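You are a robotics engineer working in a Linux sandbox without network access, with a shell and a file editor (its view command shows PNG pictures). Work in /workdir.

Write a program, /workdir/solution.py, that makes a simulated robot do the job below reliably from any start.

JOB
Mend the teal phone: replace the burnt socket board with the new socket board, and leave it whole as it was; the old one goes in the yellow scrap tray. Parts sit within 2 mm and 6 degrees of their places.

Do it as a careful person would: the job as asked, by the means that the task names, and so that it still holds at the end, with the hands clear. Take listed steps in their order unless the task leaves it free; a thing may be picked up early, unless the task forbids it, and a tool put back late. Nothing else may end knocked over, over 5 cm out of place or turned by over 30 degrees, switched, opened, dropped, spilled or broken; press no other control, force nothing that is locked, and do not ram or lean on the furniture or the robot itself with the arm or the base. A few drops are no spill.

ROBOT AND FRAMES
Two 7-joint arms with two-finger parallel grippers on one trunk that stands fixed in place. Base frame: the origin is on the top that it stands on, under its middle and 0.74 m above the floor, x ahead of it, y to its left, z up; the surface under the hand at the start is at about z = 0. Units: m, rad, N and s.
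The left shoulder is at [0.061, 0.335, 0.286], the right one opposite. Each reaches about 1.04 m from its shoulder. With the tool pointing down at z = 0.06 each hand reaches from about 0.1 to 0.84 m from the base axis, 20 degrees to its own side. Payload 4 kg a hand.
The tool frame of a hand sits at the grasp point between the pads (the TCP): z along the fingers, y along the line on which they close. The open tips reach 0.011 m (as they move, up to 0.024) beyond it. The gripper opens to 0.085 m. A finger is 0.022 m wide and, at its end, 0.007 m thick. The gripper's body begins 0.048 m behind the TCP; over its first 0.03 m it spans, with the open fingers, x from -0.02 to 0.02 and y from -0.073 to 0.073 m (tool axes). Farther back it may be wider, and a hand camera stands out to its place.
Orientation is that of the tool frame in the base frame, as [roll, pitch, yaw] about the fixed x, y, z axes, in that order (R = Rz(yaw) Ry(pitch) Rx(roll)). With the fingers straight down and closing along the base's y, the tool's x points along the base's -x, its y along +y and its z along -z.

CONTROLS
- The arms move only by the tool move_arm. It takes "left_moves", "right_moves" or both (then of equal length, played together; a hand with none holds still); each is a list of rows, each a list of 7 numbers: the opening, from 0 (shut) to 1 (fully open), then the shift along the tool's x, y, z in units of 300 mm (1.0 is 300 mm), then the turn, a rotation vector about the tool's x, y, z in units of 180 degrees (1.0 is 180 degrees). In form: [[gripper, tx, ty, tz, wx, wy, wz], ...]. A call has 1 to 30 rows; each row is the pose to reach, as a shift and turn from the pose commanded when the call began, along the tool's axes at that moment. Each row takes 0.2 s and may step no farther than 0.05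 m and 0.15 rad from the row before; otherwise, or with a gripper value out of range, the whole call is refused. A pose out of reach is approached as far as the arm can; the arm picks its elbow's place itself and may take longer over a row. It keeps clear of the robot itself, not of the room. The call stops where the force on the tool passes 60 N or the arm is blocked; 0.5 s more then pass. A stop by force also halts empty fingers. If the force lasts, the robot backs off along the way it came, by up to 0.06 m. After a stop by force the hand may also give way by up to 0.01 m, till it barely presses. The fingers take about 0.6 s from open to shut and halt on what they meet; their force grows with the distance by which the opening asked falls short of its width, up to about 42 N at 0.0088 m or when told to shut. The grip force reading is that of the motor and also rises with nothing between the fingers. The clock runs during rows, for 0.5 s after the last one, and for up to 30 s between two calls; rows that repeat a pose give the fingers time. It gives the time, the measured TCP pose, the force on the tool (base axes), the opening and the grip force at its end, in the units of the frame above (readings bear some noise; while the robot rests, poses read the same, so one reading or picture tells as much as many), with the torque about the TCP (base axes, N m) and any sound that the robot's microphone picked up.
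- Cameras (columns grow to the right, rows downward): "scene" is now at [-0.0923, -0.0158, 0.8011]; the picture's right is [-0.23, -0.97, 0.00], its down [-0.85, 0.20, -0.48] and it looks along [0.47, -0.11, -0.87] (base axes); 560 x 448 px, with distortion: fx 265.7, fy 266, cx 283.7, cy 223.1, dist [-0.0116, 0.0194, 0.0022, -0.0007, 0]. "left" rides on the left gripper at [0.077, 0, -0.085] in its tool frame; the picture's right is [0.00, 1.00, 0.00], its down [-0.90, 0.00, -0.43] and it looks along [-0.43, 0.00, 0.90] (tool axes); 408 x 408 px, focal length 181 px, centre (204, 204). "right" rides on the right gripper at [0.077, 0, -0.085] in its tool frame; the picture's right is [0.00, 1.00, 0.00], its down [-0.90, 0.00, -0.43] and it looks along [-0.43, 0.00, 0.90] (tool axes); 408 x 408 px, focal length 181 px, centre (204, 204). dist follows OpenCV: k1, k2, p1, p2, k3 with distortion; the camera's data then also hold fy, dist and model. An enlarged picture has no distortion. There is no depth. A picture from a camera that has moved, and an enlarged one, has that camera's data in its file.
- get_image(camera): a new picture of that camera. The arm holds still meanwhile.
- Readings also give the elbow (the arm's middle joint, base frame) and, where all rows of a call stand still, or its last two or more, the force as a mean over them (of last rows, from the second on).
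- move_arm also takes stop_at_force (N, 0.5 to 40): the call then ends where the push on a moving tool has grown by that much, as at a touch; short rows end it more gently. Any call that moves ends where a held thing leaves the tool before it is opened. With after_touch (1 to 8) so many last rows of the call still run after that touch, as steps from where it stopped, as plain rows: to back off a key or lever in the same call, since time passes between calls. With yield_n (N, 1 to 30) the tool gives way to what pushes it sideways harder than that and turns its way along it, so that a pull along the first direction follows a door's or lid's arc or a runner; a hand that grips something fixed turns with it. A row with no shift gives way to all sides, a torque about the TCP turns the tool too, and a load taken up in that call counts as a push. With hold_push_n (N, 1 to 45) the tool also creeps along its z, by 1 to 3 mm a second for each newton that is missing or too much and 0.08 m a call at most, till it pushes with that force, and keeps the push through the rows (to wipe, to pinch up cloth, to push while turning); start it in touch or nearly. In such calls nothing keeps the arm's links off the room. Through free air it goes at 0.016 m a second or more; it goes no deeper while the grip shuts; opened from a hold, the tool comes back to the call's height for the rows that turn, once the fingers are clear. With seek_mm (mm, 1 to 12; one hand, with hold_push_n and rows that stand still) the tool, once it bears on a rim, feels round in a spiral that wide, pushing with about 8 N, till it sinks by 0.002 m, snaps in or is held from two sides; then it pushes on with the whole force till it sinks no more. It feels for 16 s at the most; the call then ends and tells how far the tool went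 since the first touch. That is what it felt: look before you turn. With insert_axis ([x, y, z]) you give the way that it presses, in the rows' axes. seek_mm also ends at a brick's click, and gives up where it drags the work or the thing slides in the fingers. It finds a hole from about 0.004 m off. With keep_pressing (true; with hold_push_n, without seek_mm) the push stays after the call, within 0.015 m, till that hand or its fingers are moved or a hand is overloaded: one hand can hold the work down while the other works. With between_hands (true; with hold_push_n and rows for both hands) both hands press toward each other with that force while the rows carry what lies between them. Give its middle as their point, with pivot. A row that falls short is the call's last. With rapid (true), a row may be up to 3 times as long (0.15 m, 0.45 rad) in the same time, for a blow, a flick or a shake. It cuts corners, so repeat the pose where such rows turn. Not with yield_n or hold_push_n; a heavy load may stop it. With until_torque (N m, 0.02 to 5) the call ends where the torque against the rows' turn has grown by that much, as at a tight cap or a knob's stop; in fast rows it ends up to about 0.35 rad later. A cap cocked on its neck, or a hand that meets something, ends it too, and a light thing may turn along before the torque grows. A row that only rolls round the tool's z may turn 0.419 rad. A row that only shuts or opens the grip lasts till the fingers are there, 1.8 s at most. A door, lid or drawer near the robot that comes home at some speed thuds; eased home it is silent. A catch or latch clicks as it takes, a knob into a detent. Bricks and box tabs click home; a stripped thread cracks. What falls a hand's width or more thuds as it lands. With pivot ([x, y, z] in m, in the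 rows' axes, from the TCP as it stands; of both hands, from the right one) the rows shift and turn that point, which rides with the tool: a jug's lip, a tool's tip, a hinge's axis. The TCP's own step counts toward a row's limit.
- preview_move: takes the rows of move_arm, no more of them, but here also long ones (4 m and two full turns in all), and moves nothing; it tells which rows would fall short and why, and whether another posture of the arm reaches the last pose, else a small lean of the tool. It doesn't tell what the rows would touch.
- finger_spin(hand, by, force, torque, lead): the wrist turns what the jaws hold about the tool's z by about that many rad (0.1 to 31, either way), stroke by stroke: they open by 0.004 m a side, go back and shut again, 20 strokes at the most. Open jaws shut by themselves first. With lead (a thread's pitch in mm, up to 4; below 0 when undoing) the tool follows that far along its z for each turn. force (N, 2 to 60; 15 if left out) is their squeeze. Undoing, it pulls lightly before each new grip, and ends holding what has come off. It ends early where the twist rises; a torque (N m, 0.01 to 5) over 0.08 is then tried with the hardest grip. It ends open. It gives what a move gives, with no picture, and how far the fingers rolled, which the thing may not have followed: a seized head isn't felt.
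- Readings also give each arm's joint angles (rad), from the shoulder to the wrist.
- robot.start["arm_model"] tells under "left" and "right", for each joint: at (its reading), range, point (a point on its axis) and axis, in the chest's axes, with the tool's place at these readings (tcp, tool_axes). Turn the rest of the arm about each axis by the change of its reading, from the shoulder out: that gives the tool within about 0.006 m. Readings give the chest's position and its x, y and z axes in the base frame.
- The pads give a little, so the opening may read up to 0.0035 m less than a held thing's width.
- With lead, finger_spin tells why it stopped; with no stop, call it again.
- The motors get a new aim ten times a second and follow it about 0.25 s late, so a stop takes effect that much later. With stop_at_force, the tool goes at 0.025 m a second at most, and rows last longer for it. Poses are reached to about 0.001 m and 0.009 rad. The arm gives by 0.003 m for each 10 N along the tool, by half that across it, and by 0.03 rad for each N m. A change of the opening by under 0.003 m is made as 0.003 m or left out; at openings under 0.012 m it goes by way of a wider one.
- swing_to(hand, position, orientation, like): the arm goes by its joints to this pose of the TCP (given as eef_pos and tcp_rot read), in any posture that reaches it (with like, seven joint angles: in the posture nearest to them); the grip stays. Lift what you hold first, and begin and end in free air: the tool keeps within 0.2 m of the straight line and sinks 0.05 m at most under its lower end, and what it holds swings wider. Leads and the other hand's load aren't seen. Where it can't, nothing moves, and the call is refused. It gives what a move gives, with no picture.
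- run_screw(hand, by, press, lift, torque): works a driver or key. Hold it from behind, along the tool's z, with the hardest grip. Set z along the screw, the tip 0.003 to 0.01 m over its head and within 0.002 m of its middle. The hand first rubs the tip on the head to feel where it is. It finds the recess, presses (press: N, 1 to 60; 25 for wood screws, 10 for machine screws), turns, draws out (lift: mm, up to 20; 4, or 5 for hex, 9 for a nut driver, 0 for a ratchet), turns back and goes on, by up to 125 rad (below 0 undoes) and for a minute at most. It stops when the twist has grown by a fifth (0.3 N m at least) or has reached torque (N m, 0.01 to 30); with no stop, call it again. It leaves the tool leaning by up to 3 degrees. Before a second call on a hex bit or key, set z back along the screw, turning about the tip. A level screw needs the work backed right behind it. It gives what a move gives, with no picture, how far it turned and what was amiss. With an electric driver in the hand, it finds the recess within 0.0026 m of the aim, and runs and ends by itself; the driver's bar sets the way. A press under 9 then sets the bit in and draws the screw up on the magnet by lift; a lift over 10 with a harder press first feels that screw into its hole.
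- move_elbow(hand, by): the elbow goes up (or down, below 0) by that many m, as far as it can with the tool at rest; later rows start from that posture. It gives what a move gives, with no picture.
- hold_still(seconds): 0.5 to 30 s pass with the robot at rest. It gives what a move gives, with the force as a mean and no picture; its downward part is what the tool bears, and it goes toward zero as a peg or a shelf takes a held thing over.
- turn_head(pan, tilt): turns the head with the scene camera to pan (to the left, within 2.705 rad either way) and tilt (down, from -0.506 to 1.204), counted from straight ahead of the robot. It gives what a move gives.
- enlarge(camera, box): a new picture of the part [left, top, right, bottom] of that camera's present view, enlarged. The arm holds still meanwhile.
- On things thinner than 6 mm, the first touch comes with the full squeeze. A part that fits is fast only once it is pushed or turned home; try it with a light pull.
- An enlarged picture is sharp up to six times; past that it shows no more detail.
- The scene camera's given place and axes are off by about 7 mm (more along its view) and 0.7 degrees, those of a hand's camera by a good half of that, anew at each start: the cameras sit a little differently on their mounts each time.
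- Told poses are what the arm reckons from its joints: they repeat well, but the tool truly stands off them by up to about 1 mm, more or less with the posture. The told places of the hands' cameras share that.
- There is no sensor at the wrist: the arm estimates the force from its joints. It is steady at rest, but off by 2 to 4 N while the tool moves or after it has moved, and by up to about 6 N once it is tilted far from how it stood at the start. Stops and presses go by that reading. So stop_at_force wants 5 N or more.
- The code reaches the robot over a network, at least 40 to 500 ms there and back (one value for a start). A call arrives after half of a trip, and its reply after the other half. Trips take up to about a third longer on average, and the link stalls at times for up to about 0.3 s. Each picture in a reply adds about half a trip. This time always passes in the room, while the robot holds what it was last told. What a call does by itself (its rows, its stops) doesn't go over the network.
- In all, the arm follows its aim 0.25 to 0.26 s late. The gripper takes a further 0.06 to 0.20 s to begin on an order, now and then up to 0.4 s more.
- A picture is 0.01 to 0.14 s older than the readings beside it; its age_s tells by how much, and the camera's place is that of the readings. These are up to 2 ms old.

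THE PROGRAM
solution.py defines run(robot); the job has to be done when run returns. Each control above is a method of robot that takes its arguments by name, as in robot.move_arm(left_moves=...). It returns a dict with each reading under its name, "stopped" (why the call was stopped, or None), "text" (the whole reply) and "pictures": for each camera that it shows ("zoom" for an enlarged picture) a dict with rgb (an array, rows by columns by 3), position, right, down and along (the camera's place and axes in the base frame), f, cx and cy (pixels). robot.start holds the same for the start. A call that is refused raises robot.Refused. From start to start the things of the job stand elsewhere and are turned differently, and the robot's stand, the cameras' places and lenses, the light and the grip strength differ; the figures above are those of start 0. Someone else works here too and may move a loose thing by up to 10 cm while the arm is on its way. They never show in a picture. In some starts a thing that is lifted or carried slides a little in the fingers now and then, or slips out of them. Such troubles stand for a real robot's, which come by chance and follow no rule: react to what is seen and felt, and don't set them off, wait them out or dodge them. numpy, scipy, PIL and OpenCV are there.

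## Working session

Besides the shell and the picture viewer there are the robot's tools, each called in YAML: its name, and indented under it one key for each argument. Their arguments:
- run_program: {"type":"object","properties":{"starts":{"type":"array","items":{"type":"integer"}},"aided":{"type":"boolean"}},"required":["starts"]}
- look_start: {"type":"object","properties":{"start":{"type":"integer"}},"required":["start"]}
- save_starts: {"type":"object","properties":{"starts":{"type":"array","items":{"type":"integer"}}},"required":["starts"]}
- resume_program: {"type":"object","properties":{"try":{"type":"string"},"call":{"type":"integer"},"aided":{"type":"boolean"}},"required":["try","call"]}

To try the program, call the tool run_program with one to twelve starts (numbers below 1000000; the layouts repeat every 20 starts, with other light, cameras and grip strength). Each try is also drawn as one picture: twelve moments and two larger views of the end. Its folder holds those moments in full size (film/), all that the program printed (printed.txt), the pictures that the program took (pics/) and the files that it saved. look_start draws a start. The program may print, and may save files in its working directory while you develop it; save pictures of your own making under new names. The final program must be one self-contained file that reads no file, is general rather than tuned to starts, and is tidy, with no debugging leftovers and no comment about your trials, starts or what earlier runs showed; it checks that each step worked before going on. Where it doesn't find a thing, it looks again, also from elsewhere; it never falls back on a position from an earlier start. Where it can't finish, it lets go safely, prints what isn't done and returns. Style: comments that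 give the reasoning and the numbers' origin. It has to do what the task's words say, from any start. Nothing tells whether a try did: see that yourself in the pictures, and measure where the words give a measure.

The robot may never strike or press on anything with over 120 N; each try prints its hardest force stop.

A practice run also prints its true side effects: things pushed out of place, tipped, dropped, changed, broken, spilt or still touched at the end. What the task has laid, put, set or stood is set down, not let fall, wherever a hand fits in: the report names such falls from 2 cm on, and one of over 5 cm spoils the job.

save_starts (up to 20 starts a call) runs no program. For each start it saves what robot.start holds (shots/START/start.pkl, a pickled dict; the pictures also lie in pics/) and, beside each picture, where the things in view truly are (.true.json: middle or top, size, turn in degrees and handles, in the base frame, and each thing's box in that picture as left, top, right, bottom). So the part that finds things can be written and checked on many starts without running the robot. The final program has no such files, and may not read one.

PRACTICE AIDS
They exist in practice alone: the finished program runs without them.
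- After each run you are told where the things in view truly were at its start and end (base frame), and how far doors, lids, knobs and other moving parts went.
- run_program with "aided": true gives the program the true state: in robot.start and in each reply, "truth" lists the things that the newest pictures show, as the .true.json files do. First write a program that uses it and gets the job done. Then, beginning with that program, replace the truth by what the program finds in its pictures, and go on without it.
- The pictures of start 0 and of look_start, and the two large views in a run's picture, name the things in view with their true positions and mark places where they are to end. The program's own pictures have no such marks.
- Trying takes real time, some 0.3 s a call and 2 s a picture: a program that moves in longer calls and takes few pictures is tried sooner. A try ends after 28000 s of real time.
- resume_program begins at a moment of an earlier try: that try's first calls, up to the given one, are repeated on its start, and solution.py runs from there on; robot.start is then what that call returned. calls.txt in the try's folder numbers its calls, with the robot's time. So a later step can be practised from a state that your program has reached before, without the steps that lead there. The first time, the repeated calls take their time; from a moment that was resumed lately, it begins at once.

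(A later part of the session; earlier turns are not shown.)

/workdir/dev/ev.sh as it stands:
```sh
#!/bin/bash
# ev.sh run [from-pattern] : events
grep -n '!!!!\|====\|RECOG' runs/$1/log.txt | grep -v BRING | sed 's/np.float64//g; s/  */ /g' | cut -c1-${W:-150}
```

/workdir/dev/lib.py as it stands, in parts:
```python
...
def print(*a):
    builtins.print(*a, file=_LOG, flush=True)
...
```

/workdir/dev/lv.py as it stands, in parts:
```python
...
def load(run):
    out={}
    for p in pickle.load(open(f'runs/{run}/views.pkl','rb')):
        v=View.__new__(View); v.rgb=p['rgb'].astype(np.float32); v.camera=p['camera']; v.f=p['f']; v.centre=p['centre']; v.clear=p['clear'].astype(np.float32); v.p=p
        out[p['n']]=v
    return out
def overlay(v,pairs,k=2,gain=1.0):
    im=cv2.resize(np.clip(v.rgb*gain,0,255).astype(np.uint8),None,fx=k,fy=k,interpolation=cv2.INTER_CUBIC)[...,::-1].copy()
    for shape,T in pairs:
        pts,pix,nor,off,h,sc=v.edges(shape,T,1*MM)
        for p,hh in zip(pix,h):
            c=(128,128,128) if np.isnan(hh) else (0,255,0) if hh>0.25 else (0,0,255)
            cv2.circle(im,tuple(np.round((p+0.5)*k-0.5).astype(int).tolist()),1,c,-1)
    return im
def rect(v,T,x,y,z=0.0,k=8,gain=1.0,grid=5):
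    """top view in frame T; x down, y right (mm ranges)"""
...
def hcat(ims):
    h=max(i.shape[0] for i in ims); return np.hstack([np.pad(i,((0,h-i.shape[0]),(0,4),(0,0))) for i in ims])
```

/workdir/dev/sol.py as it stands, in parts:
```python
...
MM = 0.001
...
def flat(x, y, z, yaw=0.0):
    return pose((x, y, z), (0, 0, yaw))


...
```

```bash
cd /workdir; W=170 dev/ev.sh 033_start8 | sed -n 12,80p; echo; W=170 dev/ev.sh 033_start19 | head -24
```

```text
249:!!!! MAKESHIFT loudspeaker [254. -24. 12. -12. -3. -28.] grip [ 0. -0. 15. -0. -0. -0.] 0.046
308:==== DROP burnt board at [ 0.27 -0.09 0.07] [236. -92.8 65.8] [([0.206, -0.092, 0.002], -93.0, 180)]
309:!!!! the burnt board slipped out of the fingers
343: RECOG burnt board 1 [195.92 -91.75 27.36 -62.54 11.71 -36.82]
344: RECOG burnt board 1 [195.92 -91.75 27.36 -62.54 11.71 -36.82]
409: RECOG burnt board 1 [399.46 -89.93 3.22 -1.37 -2.34 -0.59]
421:!!!! WIPE burnt board [402.65 -90.31 6.19 3.19 -18.47 0.83]
427:!!!! by [25. 0.] tips at 23 [2.9 1. 0.6]
445: RECOG burnt board 1 None
499: RECOG burnt board 1 [201.35 -90.8 12.43 -62.68 -1.9 -26.14]
545: RECOG burnt board 1 [400.81 -89.85 3.83 -3.15 3.63 179.2 ]
557:!!!! WIPE burnt board [402.42 -90.28 4.1 14.19 0.43 179.32]
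563:!!!! by [24.15 6.47] tips at 23 [ 1. -1.7 0.2]
581: RECOG burnt board 1 [395.82 -91.18 4.28 6.03 -7.89 0.98]
597:!!!! the fingers met something above the burnt board
610:!!!! WIPE burnt board [401.77 -89.63 4.58 -0.01 9.11 0.22]
616:!!!! by [25. 0.] tips at 23 [0.3 0.7 1.9]
634: RECOG burnt board 1 [396.15 -90.09 1.98 0.47 0.75 0.04]
646:!!!! WIPE burnt board [403.67 -89.96 4.92 0.55 -10.88 0.36]
652:!!!! by [24. 0.] tips at 23 [0.9 0.1 3.2]
670: RECOG burnt board 1 [ 395.69 -90.16 2.66 -0.23 2.42 -179.48]
686:!!!! the fingers met something above the burnt board
699:!!!! WIPE burnt board [ 401.41 -89.71 4.57 -12.78 0.16 -179.41]
705:!!!! by [25. 0.] tips at 23 [1.8 0.3 0. ]
723: RECOG burnt board 1 [396.16 -90.76 2.53 1.77 -5.02 0.25]
735:!!!! WIPE burnt board [403.4 -89.6 5.24 -0.7 -12.19 -0.26]
741:!!!! by [24. 0.] tips at 23 [ 1.7 -0.4 1.4]
759: RECOG burnt board 1 [ 396. -90.07 2.47 9.16 6.68 -178.81]
775:!!!! the fingers met something above the burnt board
788:!!!! WIPE burnt board [ 401.66 -89.96 4.35 -14.14 0.25 -179.27]
794:!!!! by [25. 0.] tips at 23 [1.9 1.3 1.9]
812: RECOG burnt board 1 None
866: RECOG burnt board 1 [399.55 -89.8 4.04 -0.69 -1.03 0.05]
878:!!!! WIPE burnt board [402.46 -90.02 4.5 0.01 8.86 0.2 ]
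884:!!!! by [24.15 6.47] tips at 23 [ 0.6 -0.4 0. ]
902: RECOG burnt board 1 [396.13 -90.9 3.08 2.88 -4.97 0.51]
918:!!!! the fingers met something above the burnt board
931:!!!! WIPE burnt board [401.64 -89.98 4.81 -0.12 8.7 -0.02]
937:!!!! by [25. 0.] tips at 23 [ 0.4 -1.1 0.2]
955: RECOG burnt board 1 None
1009: RECOG burnt board 1 [195.33 -90.36 26.36 -71.55 -36.04 -3.5 ]
1055: RECOG burnt board 1 [399.6 -89.92 6.48 -9.09 10.58 176.72]
1067:!!!! WIPE burnt board [ 402.12 -90.64 4.57 -14.27 0.34 -179.21]
1073:!!!! by [24. 0.] tips at 23 [1.6 0.3 1.1]
1091: RECOG burnt board 1 [395.87 -89.93 2.89 -8.15 3.02 179.49]
1107:!!!! the fingers met something above the burnt board
1120:!!!! WIPE burnt board [401.61 -90.1 4.43 14.74 0.1 179.34]
1126:!!!! by [25. 0.] tips at 23 [ 3. -1.4 -0.1]
1144: RECOG burnt board 1 [396.08 -89.91 2.16 -4.21 -5.08 -0.66]
1156:!!!! WIPE burnt board [403.17 -90.23 4.27 -0.38 9.1 -0.13]
1162:!!!! by [24. 0.] tips at 23 [1.8 2. 1.4]
1180: RECOG burnt board 1 [396.1 -89.96 1.99 -3.76 -4.18 -0.64]
1196:!!!! the fingers met something above the burnt board
1209:!!!! WIPE burnt board [401.64 -90.05 4.4 -0.37 9.08 -0.14]
1215:!!!! by [25. 0.] tips at 23 [1.9 1.6 0.3]
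1216:!!!! the burnt board couldn't be brought to its place

90:==== DROP phone back at [ 0.27 -0.04 0.07] [204.2 22.6 65.8] [([0.203, 0.029, 0.008], -89.0, 8)]
91:!!!! the phone back slipped out of the fingers
103: RECOG phone back 0 [202.83 29.25 11.29 -9.14 -1.28 0.83]
117:!!!! MAKESHIFT phone back [204. 29. 12. -8. -0. 1.] grip [ -7. 0. 10. 0. -20. -0.] 0.058
177:==== DROP loudspeaker at [ 0.23 -0.04 0.07] [229.5 -40.3 66. ] [([0.249, -0.04, 0.035], -90.0, 160)]
178:!!!! the loudspeaker slipped out of the fingers
193: RECOG loudspeaker 0 None
237: RECOG loudspeaker 0 None
262: RECOG loudspeaker 0 None
307: RECOG loudspeaker 0 None
332: RECOG loudspeaker 0 None
392:!!!! the loudspeaker isn't to be seen
407: RECOG loudspeaker 0 None
451: RECOG loudspeaker 0 None
508: RECOG loudspeaker 0 None
565: RECOG loudspeaker 0 None
606:!!!! the loudspeaker isn't to be seen
621: RECOG loudspeaker 0 None
665: RECOG loudspeaker 0 None
721: RECOG loudspeaker 0 None
793:!!!! the loudspeaker isn't to be seen
808: RECOG loudspeaker 0 None
852: RECOG loudspeaker 0 None
908: RECOG loudspeaker 0 None
```

```bash
cd /workdir; cat dev/pv.py; grep -n 'DROP loud' -A 22 runs/033_start19/log.txt | cut -c1-170
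```

```text
"""pv.py out.png run cols size n1 n2 ... : montage of the views with these call numbers"""
import sys,pickle,cv2,numpy as np
out,run,cols,size=sys.argv[1],sys.argv[2],int(sys.argv[3]),int(sys.argv[4])
P={p['n']:p for p in pickle.load(open(f'runs/{run}/views.pkl','rb'))}
ims=[]
for n in sys.argv[5:]:
    p=P[int(n)]; im=cv2.resize(p['rgb'],(size,size),interpolation=cv2.INTER_CUBIC)[...,::-1].copy()
    cv2.putText(im,f"{n} {p['who'][:22]}",(4,14),0,0.45,(0,255,255),1); ims.append(im)
while len(ims)%cols: ims.append(np.zeros_like(ims[0]))
cv2.imwrite(out,np.vstack([np.hstack(ims[i:i+cols]) for i in range(0,len(ims),cols)]))
177:==== DROP loudspeaker at [ 0.23 -0.04  0.07] [229.5 -40.3  66. ] [([0.249, -0.04, 0.035], -90.0, 160)]
178-!!!! the loudspeaker slipped out of the fingers
179-71 t106 mv<withdraw<withdraw [229.4 -40.5  74.5] [-0.  -0.1  0. ] F [-2.6 -1.4 -0.8] w34.0 g0
180-72 t108 mv<travel<recognise [232.4 -40.8 120.1] [ 0.1 -0.1 -0.4] F [-1.3 -0.2 -2.9] w85.2 g0
181-73 PIC recognise<recognise<guesses [111, 100, 297, 286]
182-      truth new socket board [0.29, 0.087, 0.015] -128.0 0
183-      truth loudspeaker module [0.249, -0.04, 0.035] -90.0 160
184-      truth teal phone back [0.156, 0.067, 0.004] -91.0 0
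185-      truth burnt socket board [0.223, -0.04, 0.03] -90.0 0
186-      truth yellow scrap tray [0.227, -0.24, 0.011] -110.0 0
187-    search recognise<recognise<guesses 0.25 [226.61 -34.81   7.     0.     0.     0.  ]
188-    search recognise<recognise<guesses 0.27 [218.61 -30.81  17.     0.     0.    97.71]
189-    search recognise<recognise<guesses 0.28 [ 277.61  -40.81   35.     -0.     -0.   -174.86]
190-    search recognise<recognise<guesses 0.23 [166.61  22.19   7.    -0.    -0.   -92.57]
191-    search recognise<recognise<guesses 0.24 [165.61  18.19  17.    -0.    -0.   -92.57]
192-    search recognise<recognise<guesses 0.25 [162.61  11.19  35.    -0.    -0.   -92.57]
193-    RECOG loudspeaker 0 None
194-74 t111 mv<travel<overlook [290.  -60.4 269.7] [0.1 0.  0.1] F [-0.7  3.2 -2.4] w85.2 g0
195-75 PIC overlook<guesses<find None
196-      truth new socket board [0.29, 0.087, 0.015] -128.0 0
197-      truth loudspeaker module [0.249, -0.04, 0.035] -90.0 160
198-      truth teal phone back [0.156, 0.067, 0.004] -91.0 0
199-      truth burnt socket board [0.223, -0.04, 0.03] -90.0 0
```

```bash
cd /workdir; export PYTHONPATH=dev:$PYTHONPATH; sed -n 305,345p runs/033_start8/log.txt | grep -v truth | cut -c1-150; python - <<'EOF'
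from lv import *
import re
a=load('033_start19')[73]
n=[int(l.split()[0]) for l in open('runs/033_start8/log.txt').readlines()[308:345] if ' PIC ' in l]
V=load('033_start8'); print(n)
cv2.imwrite('pics/a.png',hcat([overlay(a,[],2,1.3),overlay(V[n[0]],[],2,1.3)]))
EOF
```

```text
110 t131 mv<travel<scrap [236.1 -93.9  66. ] [-0.6  0.7 19.6] F [ 1.4 -0.7 -0.4] w40.2 g39
111 t132 mv<travel<scrap [236.  -92.8  65.8] [-0.6  0.7 19.6] F [ 1.2 -0.2  0.3] w44.9 g0
112 t133 mv<travel<scrap [236.  -92.8  65.8] [-0.6  0.7 19.6] F [ 1.2 -0.1  0.3] w27.7 g0
==== DROP burnt board at [ 0.27 -0.09  0.07] [236.  -92.8  65.8] [([0.206, -0.092, 0.002], -93.0, 180)]
!!!! the burnt board slipped out of the fingers
113 t134 mv<withdraw<withdraw [236.  -93.3  75.3] [-0.5  0.6 19.5] F [1.8 0.1 1. ] w27.7 g0
114 t135 mv<travel<recognise [256.8 -90.3 120.7] [-0.2  0.  -0.1] F [ 0.1 -0.6  1.1] w85.0 g0
115 PIC recognise<recognise<guesses [114, 100, 290, 276]
    search recognise<recognise<guesses 0.60 [206.2  -92.49   4.     0.     0.   173.33]
    search recognise<recognise<guesses 0.57 [ 203.2   -89.49   14.     -0.     -0.   -180.  ]
    search recognise<recognise<guesses 0.63 [202.2  -87.49  32.     0.     0.     0.  ]
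    search recognise<recognise<guesses 0.74 [205.2  -92.49   4.     0.     0.    -6.67]
    search recognise<recognise<guesses 0.65 [ 204.2   -91.49   14.     -0.     -0.   -180.  ]
    search recognise<recognise<guesses 0.50 [ 334.2  -151.49   32.     -0.     -0.    -93.33]
    search recognise<recognise<guesses 0.41 [ 190.2  -129.49    4.      0.      0.    160.  ]
    search recognise<recognise<guesses 0.43 [ 330.2  -152.49   14.     -0.     -0.    -93.33]
    search recognise<recognise<guesses 0.44 [ 314.2  -146.49   32.      0.      0.     86.67]
116 t138 mv<travel<recognise [204.7 -92.4 120.2] [-0.2 -0.2 -0.1] F [ 0.5 -1.1  2.4] w85.0 g0
117 PIC recognise<recognise<recognise [115, 101, 291, 277]
    search recognise<recognise<recognise 0.48 [205.  -68.7   4.    0.    0.  180. ]
    search recognise<recognise<recognise 0.47 [201.  -69.7  14.    0.    0.  180. ]
    search recognise<recognise<recognise 0.48 [193.   -71.7   32.     0.     0.     6.67]
    search recognise<recognise<recognise 0.56 [203.   -91.7    4.     0.     0.   -13.33]
    search recognise<recognise<recognise 0.57 [200.   -91.7   14.     0.     0.   -13.33]
    search recognise<recognise<recognise 0.59 [193.   -87.7   32.     0.     0.    -6.67]
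    search recognise<recognise<recognise 0.43 [ 196.  -130.7    4.     0.     0.   160. ]
    search recognise<recognise<recognise 0.43 [ 193.   -129.7    14.      0.      0.    -13.33]
    search recognise<recognise<recognise 0.43 [ 187.  -127.7   32.     0.     0.   160. ]
    RECOG burnt board 1 [195.92 -91.75  27.36 -62.54  11.71 -36.82]
    RECOG burnt board 1 [195.92 -91.75  27.36 -62.54  11.71 -36.82]
118 t141 mv<travel<spot [196.6 -92.  119.9] [  0.    0.1 -51.9] F [0.9 0.2 0. ] w48.4 g0
[115, 117]
```

View /workdir/pics/a.png

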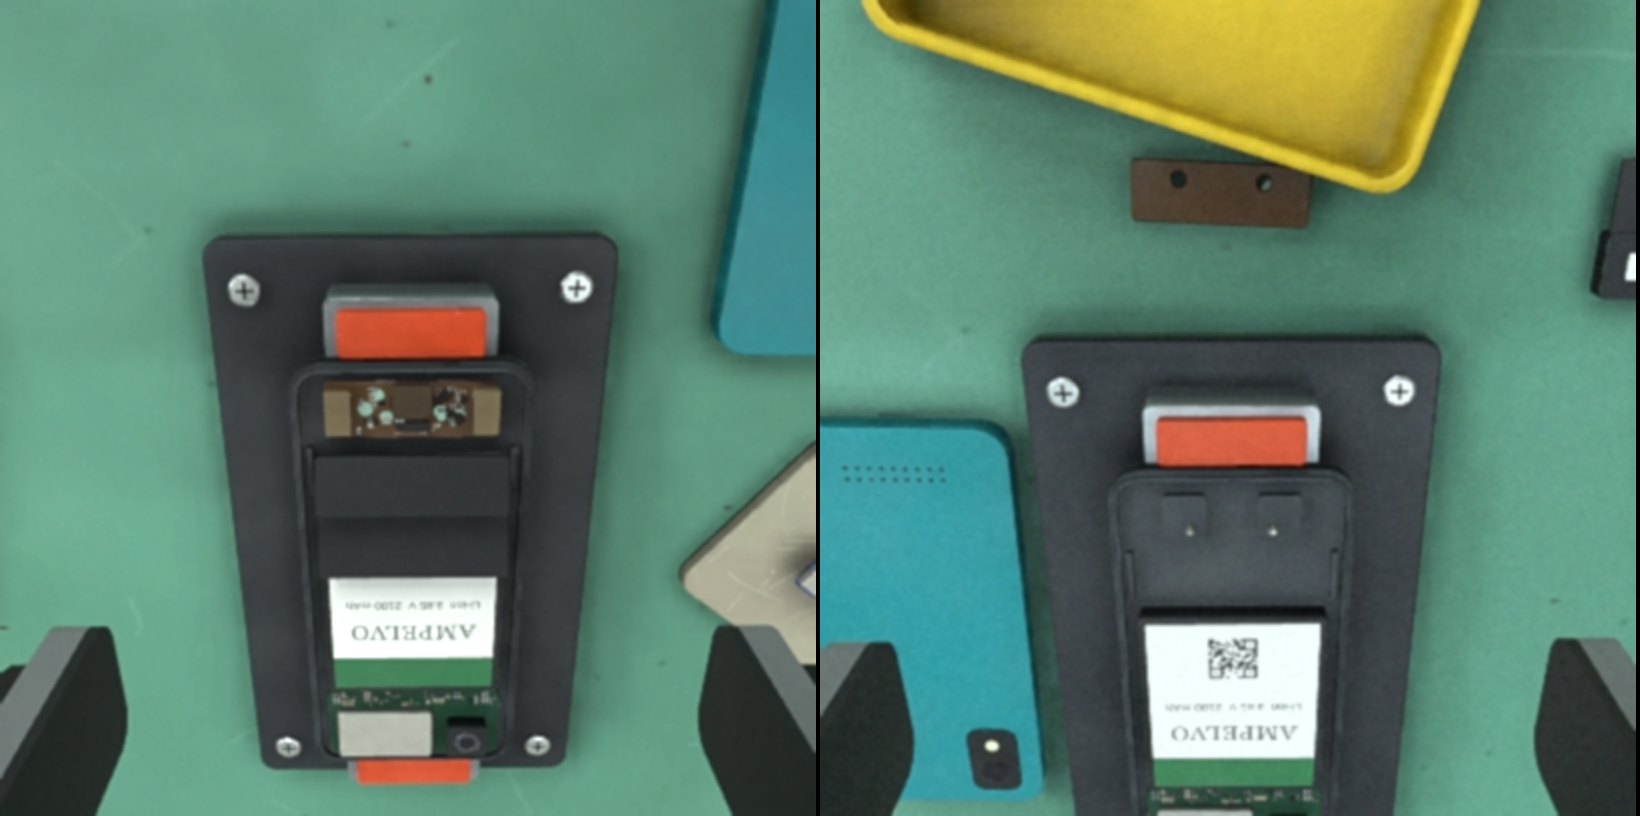

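```bash
cd /workdir; for f in runs/*/log.txt; do r=$(basename $(dirname $f)); if ! grep -q '==== BRING\|==== DROP\|FLIP' $f; then grep -H -A14 'slipped out' $f | grep 'slipped\|RECOG' | cut -c1-150; fi; done; ls runs | awk -F_ '{print $1}' | uniq -c | tr '\n' ' '; for f in runs/0{0,1}*/printed.txt runs/02[0-4]*/printed.txt; do grep -H slipped $f; done 2>/dev/null | cut -c1-140
```

```text
runs/020_start13/log.txt:!!!! the phone back slipped out of the fingers
runs/020_start3/log.txt:!!!! the loudspeaker slipped out of the fingers
runs/024_start24/log.txt:!!!! the loudspeaker slipped out of the fingers
runs/024_start29/log.txt:!!!! the loudspeaker slipped out of the fingers
runs/025_start0/log.txt:!!!! the phone back slipped out of the fingers
      1 002       1 003       1 004       1 005       1 006       1 007       1 008       1 009       1 010       1 011       4 012       2 013       9 014       1 015       1 016       1 017       1 018       1 019       6 020       6 021       1 022       4 023      12 024       2 025       1 026       2 027       6 028       6 029       6 030       6 031       6 032       6 033 runs/020_start13/printed.txt:Trying again: the phone back slipped out of the fingers.
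runs/020_start3/printed.txt:Trying again: the loudspeaker slipped out of the fingers.
runs/024_start24/printed.txt:Trying again: the loudspeaker slipped out of the fingers.
runs/024_start29/printed.txt:Trying again: the loudspeaker slipped out of the fingers.
```

```bash
cd /workdir; for r in 020_start13 020_start3 024_start24 024_start29; do echo "## $r"; grep -B4 -A16 'slipped out' runs/$r/log.txt | grep -v 'truth \(new\|burnt\|yellow\)' | cut -c1-150; done
```

```text
## 020_start13
27 t44 travel<park<bring [272.9 -41.   65.7] [-0.1 -0.1  0. ] F [ 0.7 -0.7 -1.5] w58.0 g33
28 t47 travel<park<bring [343.7 168.8  66.4] [ 0.2 -0.5  0. ] F [ 1.3 -0.6 -2.8] w58.0 g33
29 t48 lower<set_down<park [343.9 167.8  45.6] [ 0.  -0.3 -0.1] F [1.5 0.1 0.7] w45.6 g0 stopped in row 3 (right hand): the held thing left the tool; 
30 t50 lower<set_down<park [344.2 168.1  28.6] [ 0.1 -0.4  0. ] F [ 2.3 -1.7  4.1] w45.9 g1
!!!! the phone back slipped out of the fingers
31 t52 fingers<withdraw<withdraw [343.8 168.1  27. ] [ 0.1 -0.4  0. ] F [ 2.4 -0.7  2.4] w54.0 g0
32 t54 withdraw<withdraw<bring [344.  168.2  75.3] [ 0.1 -0.4  0. ] F [ 1.1 -0.7 -1.1] w54.0 g0
33 t55 travel<view_of<find [345.1 168.   74.6] [ 0.1  0.1 -0. ] F [ 0.4  0.1 -0.6] w72.0 g0
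34 PIC view_of<find<pick [115, 124, 291, 300]
    search spot<find<pick 0.76 [346.8  169.12   8.     0.     0.   -10.03]
    fit spot<find<pick q1.00 [347.12 169.51   6.76  -0.02   0.37 -10.93] d [  2.12   1.48  -1.24  -0.02   0.37 -10.9 ]
35 t57 travel<view_of<find [346.9 169.2  74.5] [  0.    0.1 -11. ] F [-0.1 -0.3  0.5] w72.0 g0
36 PIC view_of<find<pick [116, 125, 290, 299]
    search spot<find<pick 0.90 [347.52 169.21   6.76   0.     0.   -10.93]
    fit spot<find<pick q1.00 [347.44 169.2    6.7   -0.12   0.47 -10.98] d [ 0.37 -0.24 -0.05 -0.11  0.09 -0.05]
    fit settled<pick<bring q0.91 [346.62 169.33   7.15  -0.     0.   -11.02] d [-0.83 -0.02 -0.2  -0.    0.   -0.04]
37 t60 pick<bring<run [347.2 169.7  53.3] [  0.7  -0.3 -10.9] F [ 1.9 -1.  -0.2] w72.0 g0 stopped in row 4 (right hand): the force on the tool changed
!!!! the fingers didn't get down to the phone back
38 t62 fingers<withdraw<withdraw [346.7 169.   53.3] [  0.1  -0.3 -10.9] F [ 2.2 -1.  -0.4] w80.1 g0
39 t63 withdraw<withdraw<bring [347.5 169.4  75.4] [  0.1  -0.3 -11. ] F [ 0.8 -0.5 -1.3] w80.1 g0
40 t65 travel<view_of<find [346.2 168.7  75. ] [ -0.4   0.2 -10.9] F [1.1 0.4 0.1] w72.0 g0
## 020_start3
    hold off nominal [-0.67  0.11 -0.12  0.15 -0.08 -0.01]
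93 t146 pick<bring<run [234.5  78.   35.5] [-0.1 -0.2 -0.4] F [ 1.  -0.4  0.2] w46.1 g32
94 t147 travel<insert<fit_in [234.9  78.7  66.2] [-0.1 -0.2 -0.4] F [-1.3 -2.1 -1. ] w46.1 g33
95 t149 travel<insert<fit_in [233.4 -28.3  66.2] [ 0.1 -0.2 -0. ] F [-0.6  0.2  0.5] w33.9 g0 stopped in row 5 (right hand): the held thing left the t
!!!! the loudspeaker slipped out of the fingers
96 t149 withdraw<withdraw<bring [233.1 -28.6  75.1] [ 0.1 -0.2 -0. ] F [-1.  -0.8 -1.3] w33.9 g0
97 t150 travel<view_of<find [233.  -28.5  75. ] [ 0.  -0.2  0.1] F [-0.9 -0.7 -1.3] w53.9 g0
98 PIC view_of<find<pick [151, 155, 249, 253]
    search spot<find<pick 0.25 [223.98 -36.16   6.     0.     0.    -5.03]
    fit spot<find<pick q0.14 [231.71 -27.36   4.99  -0.02   0.01   6.88] d [ 0.43  0.81 -1.01 -0.02  0.01  6.91]
    fit spot<find<pick q0.19 [224.17 -36.06   5.19   0.     0.    -5.75] d [ 0.18  0.12 -0.81  0.    0.   -0.72]
    search scan<find<pick 0.32 [223.28 -47.16   8.     0.     0.    -5.14]
    search scan<find<pick 0.30 [218.28 -47.16  19.     0.     0.    -5.14]
    search scan<find<pick 0.34 [ 208.28  -38.16   35.     -0.     -0.   -180.  ]
99 t153 travel<survey<find [289.6 -59.6 269.9] [ 0.2 -0.3  0.1] F [-1.2 -1.3 -0.8] w84.7 g0
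100 PIC survey<find<pick None
101 PIC survey<find<pick [0, 0, 228, 228]
102 PIC survey<find<pick [180, 0, 408, 228]
    search scan<survey<find 0.32 [212.   -29.     8.     0.     0.    97.71]
    search scan<survey<find 0.32 [212. -45.  19.   0.   0.   0.]
    search scan<survey<find 0.30 [ 211.    -40.     35.     -0.     -0.   -174.86]
## 024_start24
    hold off nominal [-0.47 -0.22 -0.44  0.02  0.7  -0.18]
101 t144 pick<bring<run [ 307.5 -140.1   36.1] [-0.2 -0.4  0.2] F [ 0.  -0.1  0.3] w45.9 g44
102 t145 travel<insert<fit_in [ 307.3 -139.7   65.8] [-0.2 -0.4  0.2] F [-0.3  0.3 -0.5] w45.9 g44
103 t147 travel<insert<fit_in [233.3 -40.3  66.1] [-0.3 -0.   0.1] F [-0.6  0.3  1. ] w33.7 g0 stopped in row 5 (right hand): the held thing left the 
!!!! the loudspeaker slipped out of the fingers
104 t148 withdraw<withdraw<bring [233.  -40.1  75.2] [-0.  -0.   0.1] F [ 0.   0.5 -1.2] w33.7 g0
105 t149 travel<spot<find [231.8 -40.7  75. ] [-0.  -0.   0.1] F [-0.8 -0.5 -0.1] w53.7 g0
106 PIC spot<find<bring [162, 164, 254, 256]
    search spot<find<bring 0.29 [226.34 -44.92   6.     0.     0.    -0.09]
    fit spot<find<bring q0.18 [229.73 -40.94   7.53   0.34  -7.36  -0.01] d [-1.6  -0.32  1.53  0.34 -7.36  0.09]
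    fit spot<find<bring q0.26 [226.57 -44.52   6.06  -0.72   4.36   0.93] d [ 0.24  0.4   0.06 -0.73  4.36  1.02]
107 t151 travel<recognise<recognise [230.9 -40.5 120.3] [-0.  -0.   0.1] F [ 0.9 -0.7 -0.1] w85.3 g0
108 PIC recognise<recognise<guesses [136, 122, 278, 264]
    search recognise<recognise<guesses 0.30 [222.34 -44.62   7.     0.     0.     0.  ]
    search recognise<recognise<guesses 0.30 [219.34 -31.62  17.     0.     0.    97.71]
    search recognise<recognise<guesses 0.35 [252.34 -94.62  35.     0.     0.    -5.14]
    search recognise<recognise<guesses 0.21 [270.34 -90.62   7.     0.     0.   180.  ]
    search recognise<recognise<guesses 0.25 [264.34 -95.62  17.     0.     0.   169.71]
    search recognise<recognise<guesses 0.43 [254.34 -93.62  35.     0.     0.    -5.14]
    RECOG loudspeaker 1 [256.66 -92.86  35.14  -0.34   9.4   -5.21]
109 t154 travel<spot<find [256.7 -92.9 119.9] [ 0.1  0.1 -5.4] F [-1.   0.5 -0.4] w54.4 g0
## 024_start29
    hold off nominal [-0.08 -0.37 -0.37  0.06  0.4   0.04]
46 t71 pick<bring<run [234.2 -40.1  63.2] [-0.2 -0.1 -0.4] F [ 0.7  1.1 -1.4] w45.9 g35
47 t72 travel<park<bring [234.2 -40.5  66.1] [-0.2 -0.1 -0.4] F [ 1.   0.3 -0.7] w45.9 g34
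48 t74 travel<park<bring [ 319.2 -143.1   65.3] [ 0.5 -0.1  0.1] F [ 1.  -0.3  0. ] w34.1 g0 stopped in row 6 (right hand): the held thing left the to
!!!! the loudspeaker slipped out of the fingers
49 t75 withdraw<withdraw<bring [ 318.7 -143.3   75.3] [ 0.5 -0.2  0.1] F [ 0.8  0.9 -0.6] w34.1 g0
50 t76 travel<spot<find [ 318.  -142.8   75.1] [0.1 0.1 0.1] F [ 1.   0.6 -0.2] w53.9 g0
51 PIC spot<find<bring [154, 161, 250, 257]
    search spot<find<bring 0.14 [ 306.36 -134.32    6.      0.      0.      5.14]
    fit spot<find<bring q0.10 [ 318.11 -142.82    5.9    -0.27    0.82    0.01] d [ 0.45  0.5  -0.1  -0.27  0.82 -0.13]
    fit spot<find<bring q0.13 [ 306.58 -134.16    5.72   -0.07    1.01    3.95] d [ 0.24  0.14 -0.28 -0.03  1.01 -1.19]
52 t78 travel<recognise<recognise [ 317.6 -143.7  120.7] [ 0.1 -0.1  0.1] F [1.3 0.4 0.2] w85.3 g0
53 PIC recognise<recognise<guesses [129, 116, 279, 266]
    search recognise<recognise<guesses 0.86 [ 312.66 -132.32    7.      0.      0.     41.14]
    search recognise<recognise<guesses 0.60 [ 308.66 -132.32   17.      0.      0.     46.29]
    search recognise<recognise<guesses 0.28 [ 301.66 -134.32   35.      0.      0.     46.29]
    search recognise<recognise<guesses 0.76 [ 312.66 -132.32    7.     -0.     -0.   -138.86]
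    search recognise<recognise<guesses 0.72 [ 308.66 -131.32   17.      0.      0.     41.14]
    search recognise<recognise<guesses 0.55 [ 299.66 -131.32   35.      0.      0.     41.14]
    RECOG loudspeaker 0 [ 312.36 -132.04    6.39    0.17   -0.18   43.45]
54 t83 travel<spot<find [ 313.  -132.1  120.2] [ 0.3  0.1 43.4] F [ 0.4  1.2 -0.9] w53.9 g0
```

```bash
cd /workdir; export PYTHONPATH=dev:$PYTHONPATH; grep -H 'RECOG loudspeaker 1' runs/*/log.txt | cut -c1-130; python - <<'EOF'
from lv import *
import glob,re
ims=[]
def tile(v,c,label):
    T=flat(*c); im=rect(v,T,(-40,40),(-40,40),0,5,1.0,grid=100).astype(np.float32)
    im=np.clip((np.log(im+5)-np.log(20))/(np.log(130)-np.log(20))*255,0,255).astype(np.uint8); cv2.putText(im,label,(4,390),0,0.45,(0,255,255),1); return im
ims.append(tile(load('033_start19')[73],(0.249,-0.04,0.038),'033_19'))
for f in sorted(glob.glob('runs/*/log.txt')):
    run=f.split('/')[1]; n=None; got=0
    for l in open(f):
        m=re.match(r'(\d+) PIC recognise',l)
        if m: n=int(m[1])
        m=re.match(r'\s+RECOG loudspeaker 1 \[([^\]]*)\]',l)
        if m and not got:
            p=np.array(m[1].split(),float); ims.append(tile(load(run)[n],p[:3]*MM,f'{run} {n}')); got=1
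while len(ims)%4: ims.append(ims[0]*0)
cv2.imwrite('pics/a.png',np.vstack([np.hstack(ims[i:i+4]) for i in range(0,min(len(ims),12),4)]))
EOF
```

```text
runs/024_start24/log.txt:    RECOG loudspeaker 1 [256.66 -92.86  35.14  -0.34   9.4   -5.21]
runs/027_start5/log.txt:    RECOG loudspeaker 1 [310.04 161.25   4.6   -0.34   1.97  -0.07]
runs/028_start1/log.txt:    RECOG loudspeaker 1 [155.72 -42.23   5.69  -0.22   1.38   2.08]
runs/028_start2/log.txt:    RECOG loudspeaker 1 [244.16 -55.91  14.21 -10.87 -24.01   2.22]
runs/028_start2/log.txt:    RECOG loudspeaker 1 [244.16 -55.91  14.21 -10.87 -24.01   2.22]
runs/028_start2/log.txt:    RECOG loudspeaker 1 [213.05  -1.03   5.42   0.14   0.6   -0.16]
runs/028_start2/log.txt:    RECOG loudspeaker 1 None
runs/028_start2/log.txt:    RECOG loudspeaker 1 [298.42 118.22  15.62   0.98   8.09 -84.87]
runs/029_start1/log.txt:    RECOG loudspeaker 1 [156.2  -36.28   4.47  -0.32   1.74 -32.07]
runs/029_start1/log.txt:    RECOG loudspeaker 1 [156.2  -36.28   4.47  -0.32   1.74 -32.07]
runs/029_start1/log.txt:    RECOG loudspeaker 1 [162.38 -41.2    4.12  -0.26   1.95 -28.64]
runs/030_start1/log.txt:    RECOG loudspeaker 1 [173.87 -39.21   8.69   0.38 -12.15  -1.59]
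runs/030_start1/log.txt:    RECOG loudspeaker 1 [173.87 -39.21   8.69   0.38 -12.15  -1.59]
runs/031_start1/log.txt:    RECOG loudspeaker 1 [167.43 -29.43   5.34   0.43   1.49  -5.79]
runs/031_start1/log.txt:    RECOG loudspeaker 1 [167.43 -29.43   5.34   0.43   1.49  -5.79]
runs/031_start8/log.txt:    RECOG loudspeaker 1 [275.64 -19.15   9.07 -11.75  -0.25  13.38]
runs/031_start8/log.txt:    RECOG loudspeaker 1 [275.64 -19.15   9.07 -11.75  -0.25  13.38]
runs/031_start8/log.txt:    RECOG loudspeaker 1 [229.26  -5.81   5.23   0.03   1.42  -0.08]
runs/031_start8/log.txt:    RECOG loudspeaker 1 [247.4   -3.71   5.42  -0.08   1.38   1.64]
runs/031_start8/log.txt:    RECOG loudspeaker 1 [268.44  -2.54   5.02  -0.3    1.25   0.21]
runs/032_start1/log.txt:    RECOG loudspeaker 1 [153.98 -34.78   7.01   2.79   2.7   75.73]
runs/032_start1/log.txt:    RECOG loudspeaker 1 [153.98 -34.78   7.01   2.79   2.7   75.73]
runs/032_start1/log.txt:    RECOG loudspeaker 1 [147.79 -33.55   6.01   3.65   1.06  64.8 ]
runs/032_start2/log.txt:    RECOG loudspeaker 1 [237.8    3.7    5.54  -0.25   1.03   2.49]
runs/033_start14/log.txt:    RECOG loudspeaker 1 [240.34 -46.18  10.45 -24.72  10.36 177.36]
runs/033_start14/log.txt:    RECOG loudspeaker 1 [157.11  32.39   7.37  -2.42   2.6  -81.4 ]Traceback (most recent call last):
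  File "<stdin>", line 15, in <module>
  File "/workdir/dev/lv.py", line 8, in load
    for p in pickle.load(open(f'runs/{run}/views.pkl','rb')):
                         ~~~~^^^^^^^^^^^^^^^^^^^^^^^^^^^^^^
FileNotFoundError: [Errno 2] No such file or directory: 'runs/028_start2/views.pkl'
```

View /workdir/pics/a.png

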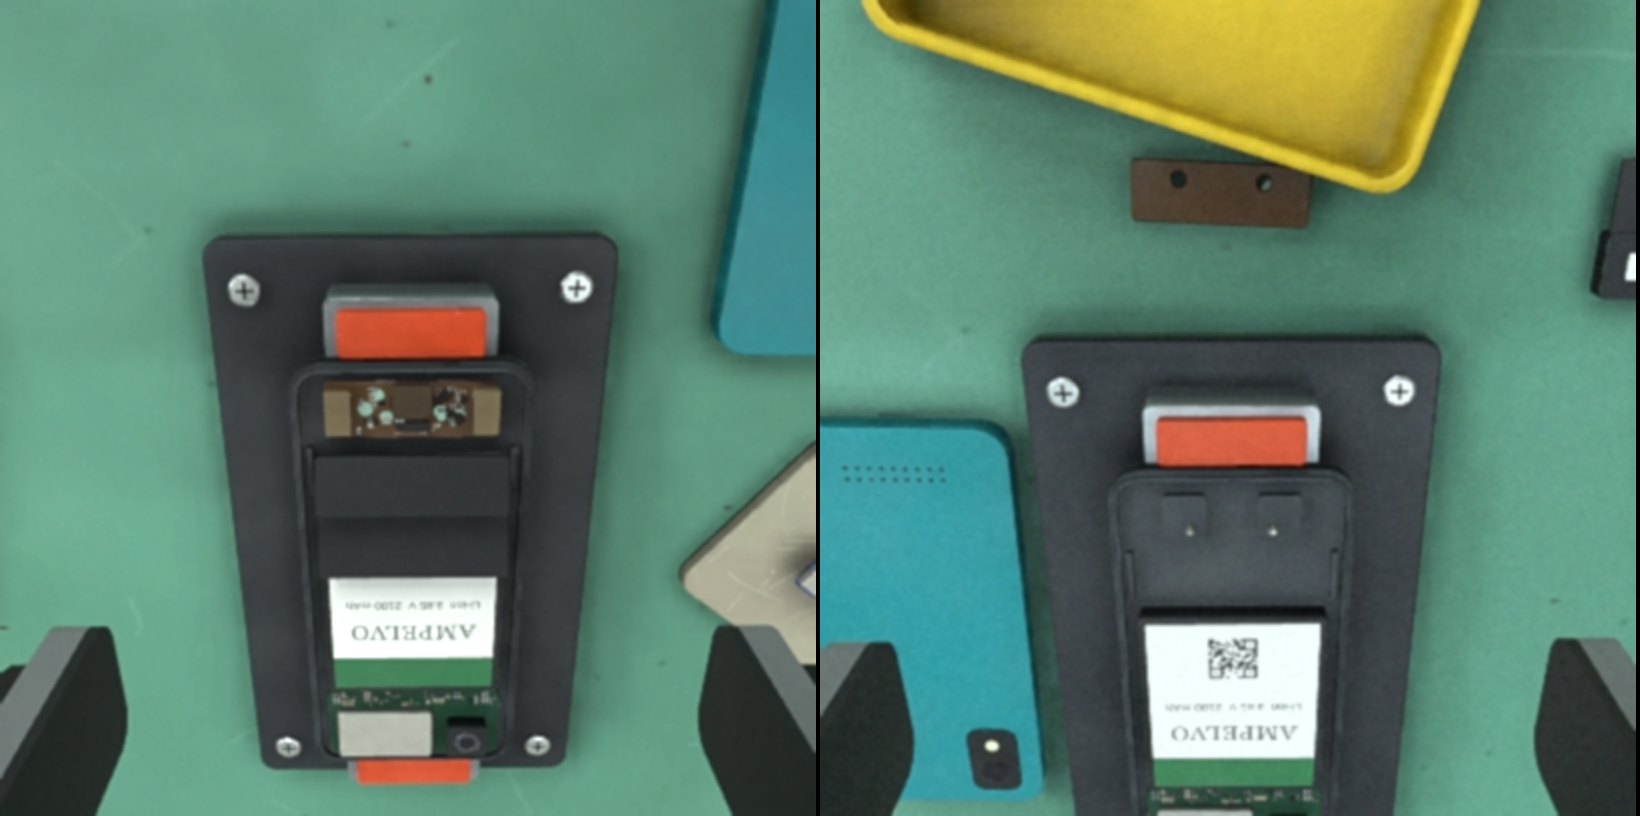

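```bash
cd /workdir; export PYTHONPATH=dev:$PYTHONPATH; python - <<'EOF'
from lv import *
import glob,re,os
ims=[]
def tile(v,c,label):
    T=flat(*c); im=rect(v,T,(-40,40),(-40,40),0,5,1.0,grid=100).astype(np.float32)
    im=np.clip((np.log(im+5)-np.log(20))/(np.log(130)-np.log(20))*255,0,255).astype(np.uint8); cv2.putText(im,label,(4,390),0,0.45,(0,255,255),1); return im
ims.append(tile(load('033_start19')[73],(0.249,-0.04,0.038),'033_19'))
for f in sorted(glob.glob('runs/*/log.txt')):
    run=f.split('/')[1]; n=None; got=0
    if not os.path.exists(f'runs/{run}/views.pkl'): continue
    for l in open(f):
        m=re.match(r'(\d+) PIC recognise',l)
        if m: n=int(m[1])
        m=re.match(r'\s+RECOG loudspeaker 1 \[([^\]]*)\]',l)
        if m and not got:
            p=np.array(m[1].split(),float); ims.append(tile(load(run)[n],p[:3]*MM,f'{run} {n}')); got=1
while len(ims)%4: ims.append(ims[0]*0)
cv2.imwrite('pics/a.png',np.vstack([np.hstack(ims[i:i+4]) for i in range(0,min(len(ims),12),4)]))
EOF
```

```text
(no output)
```

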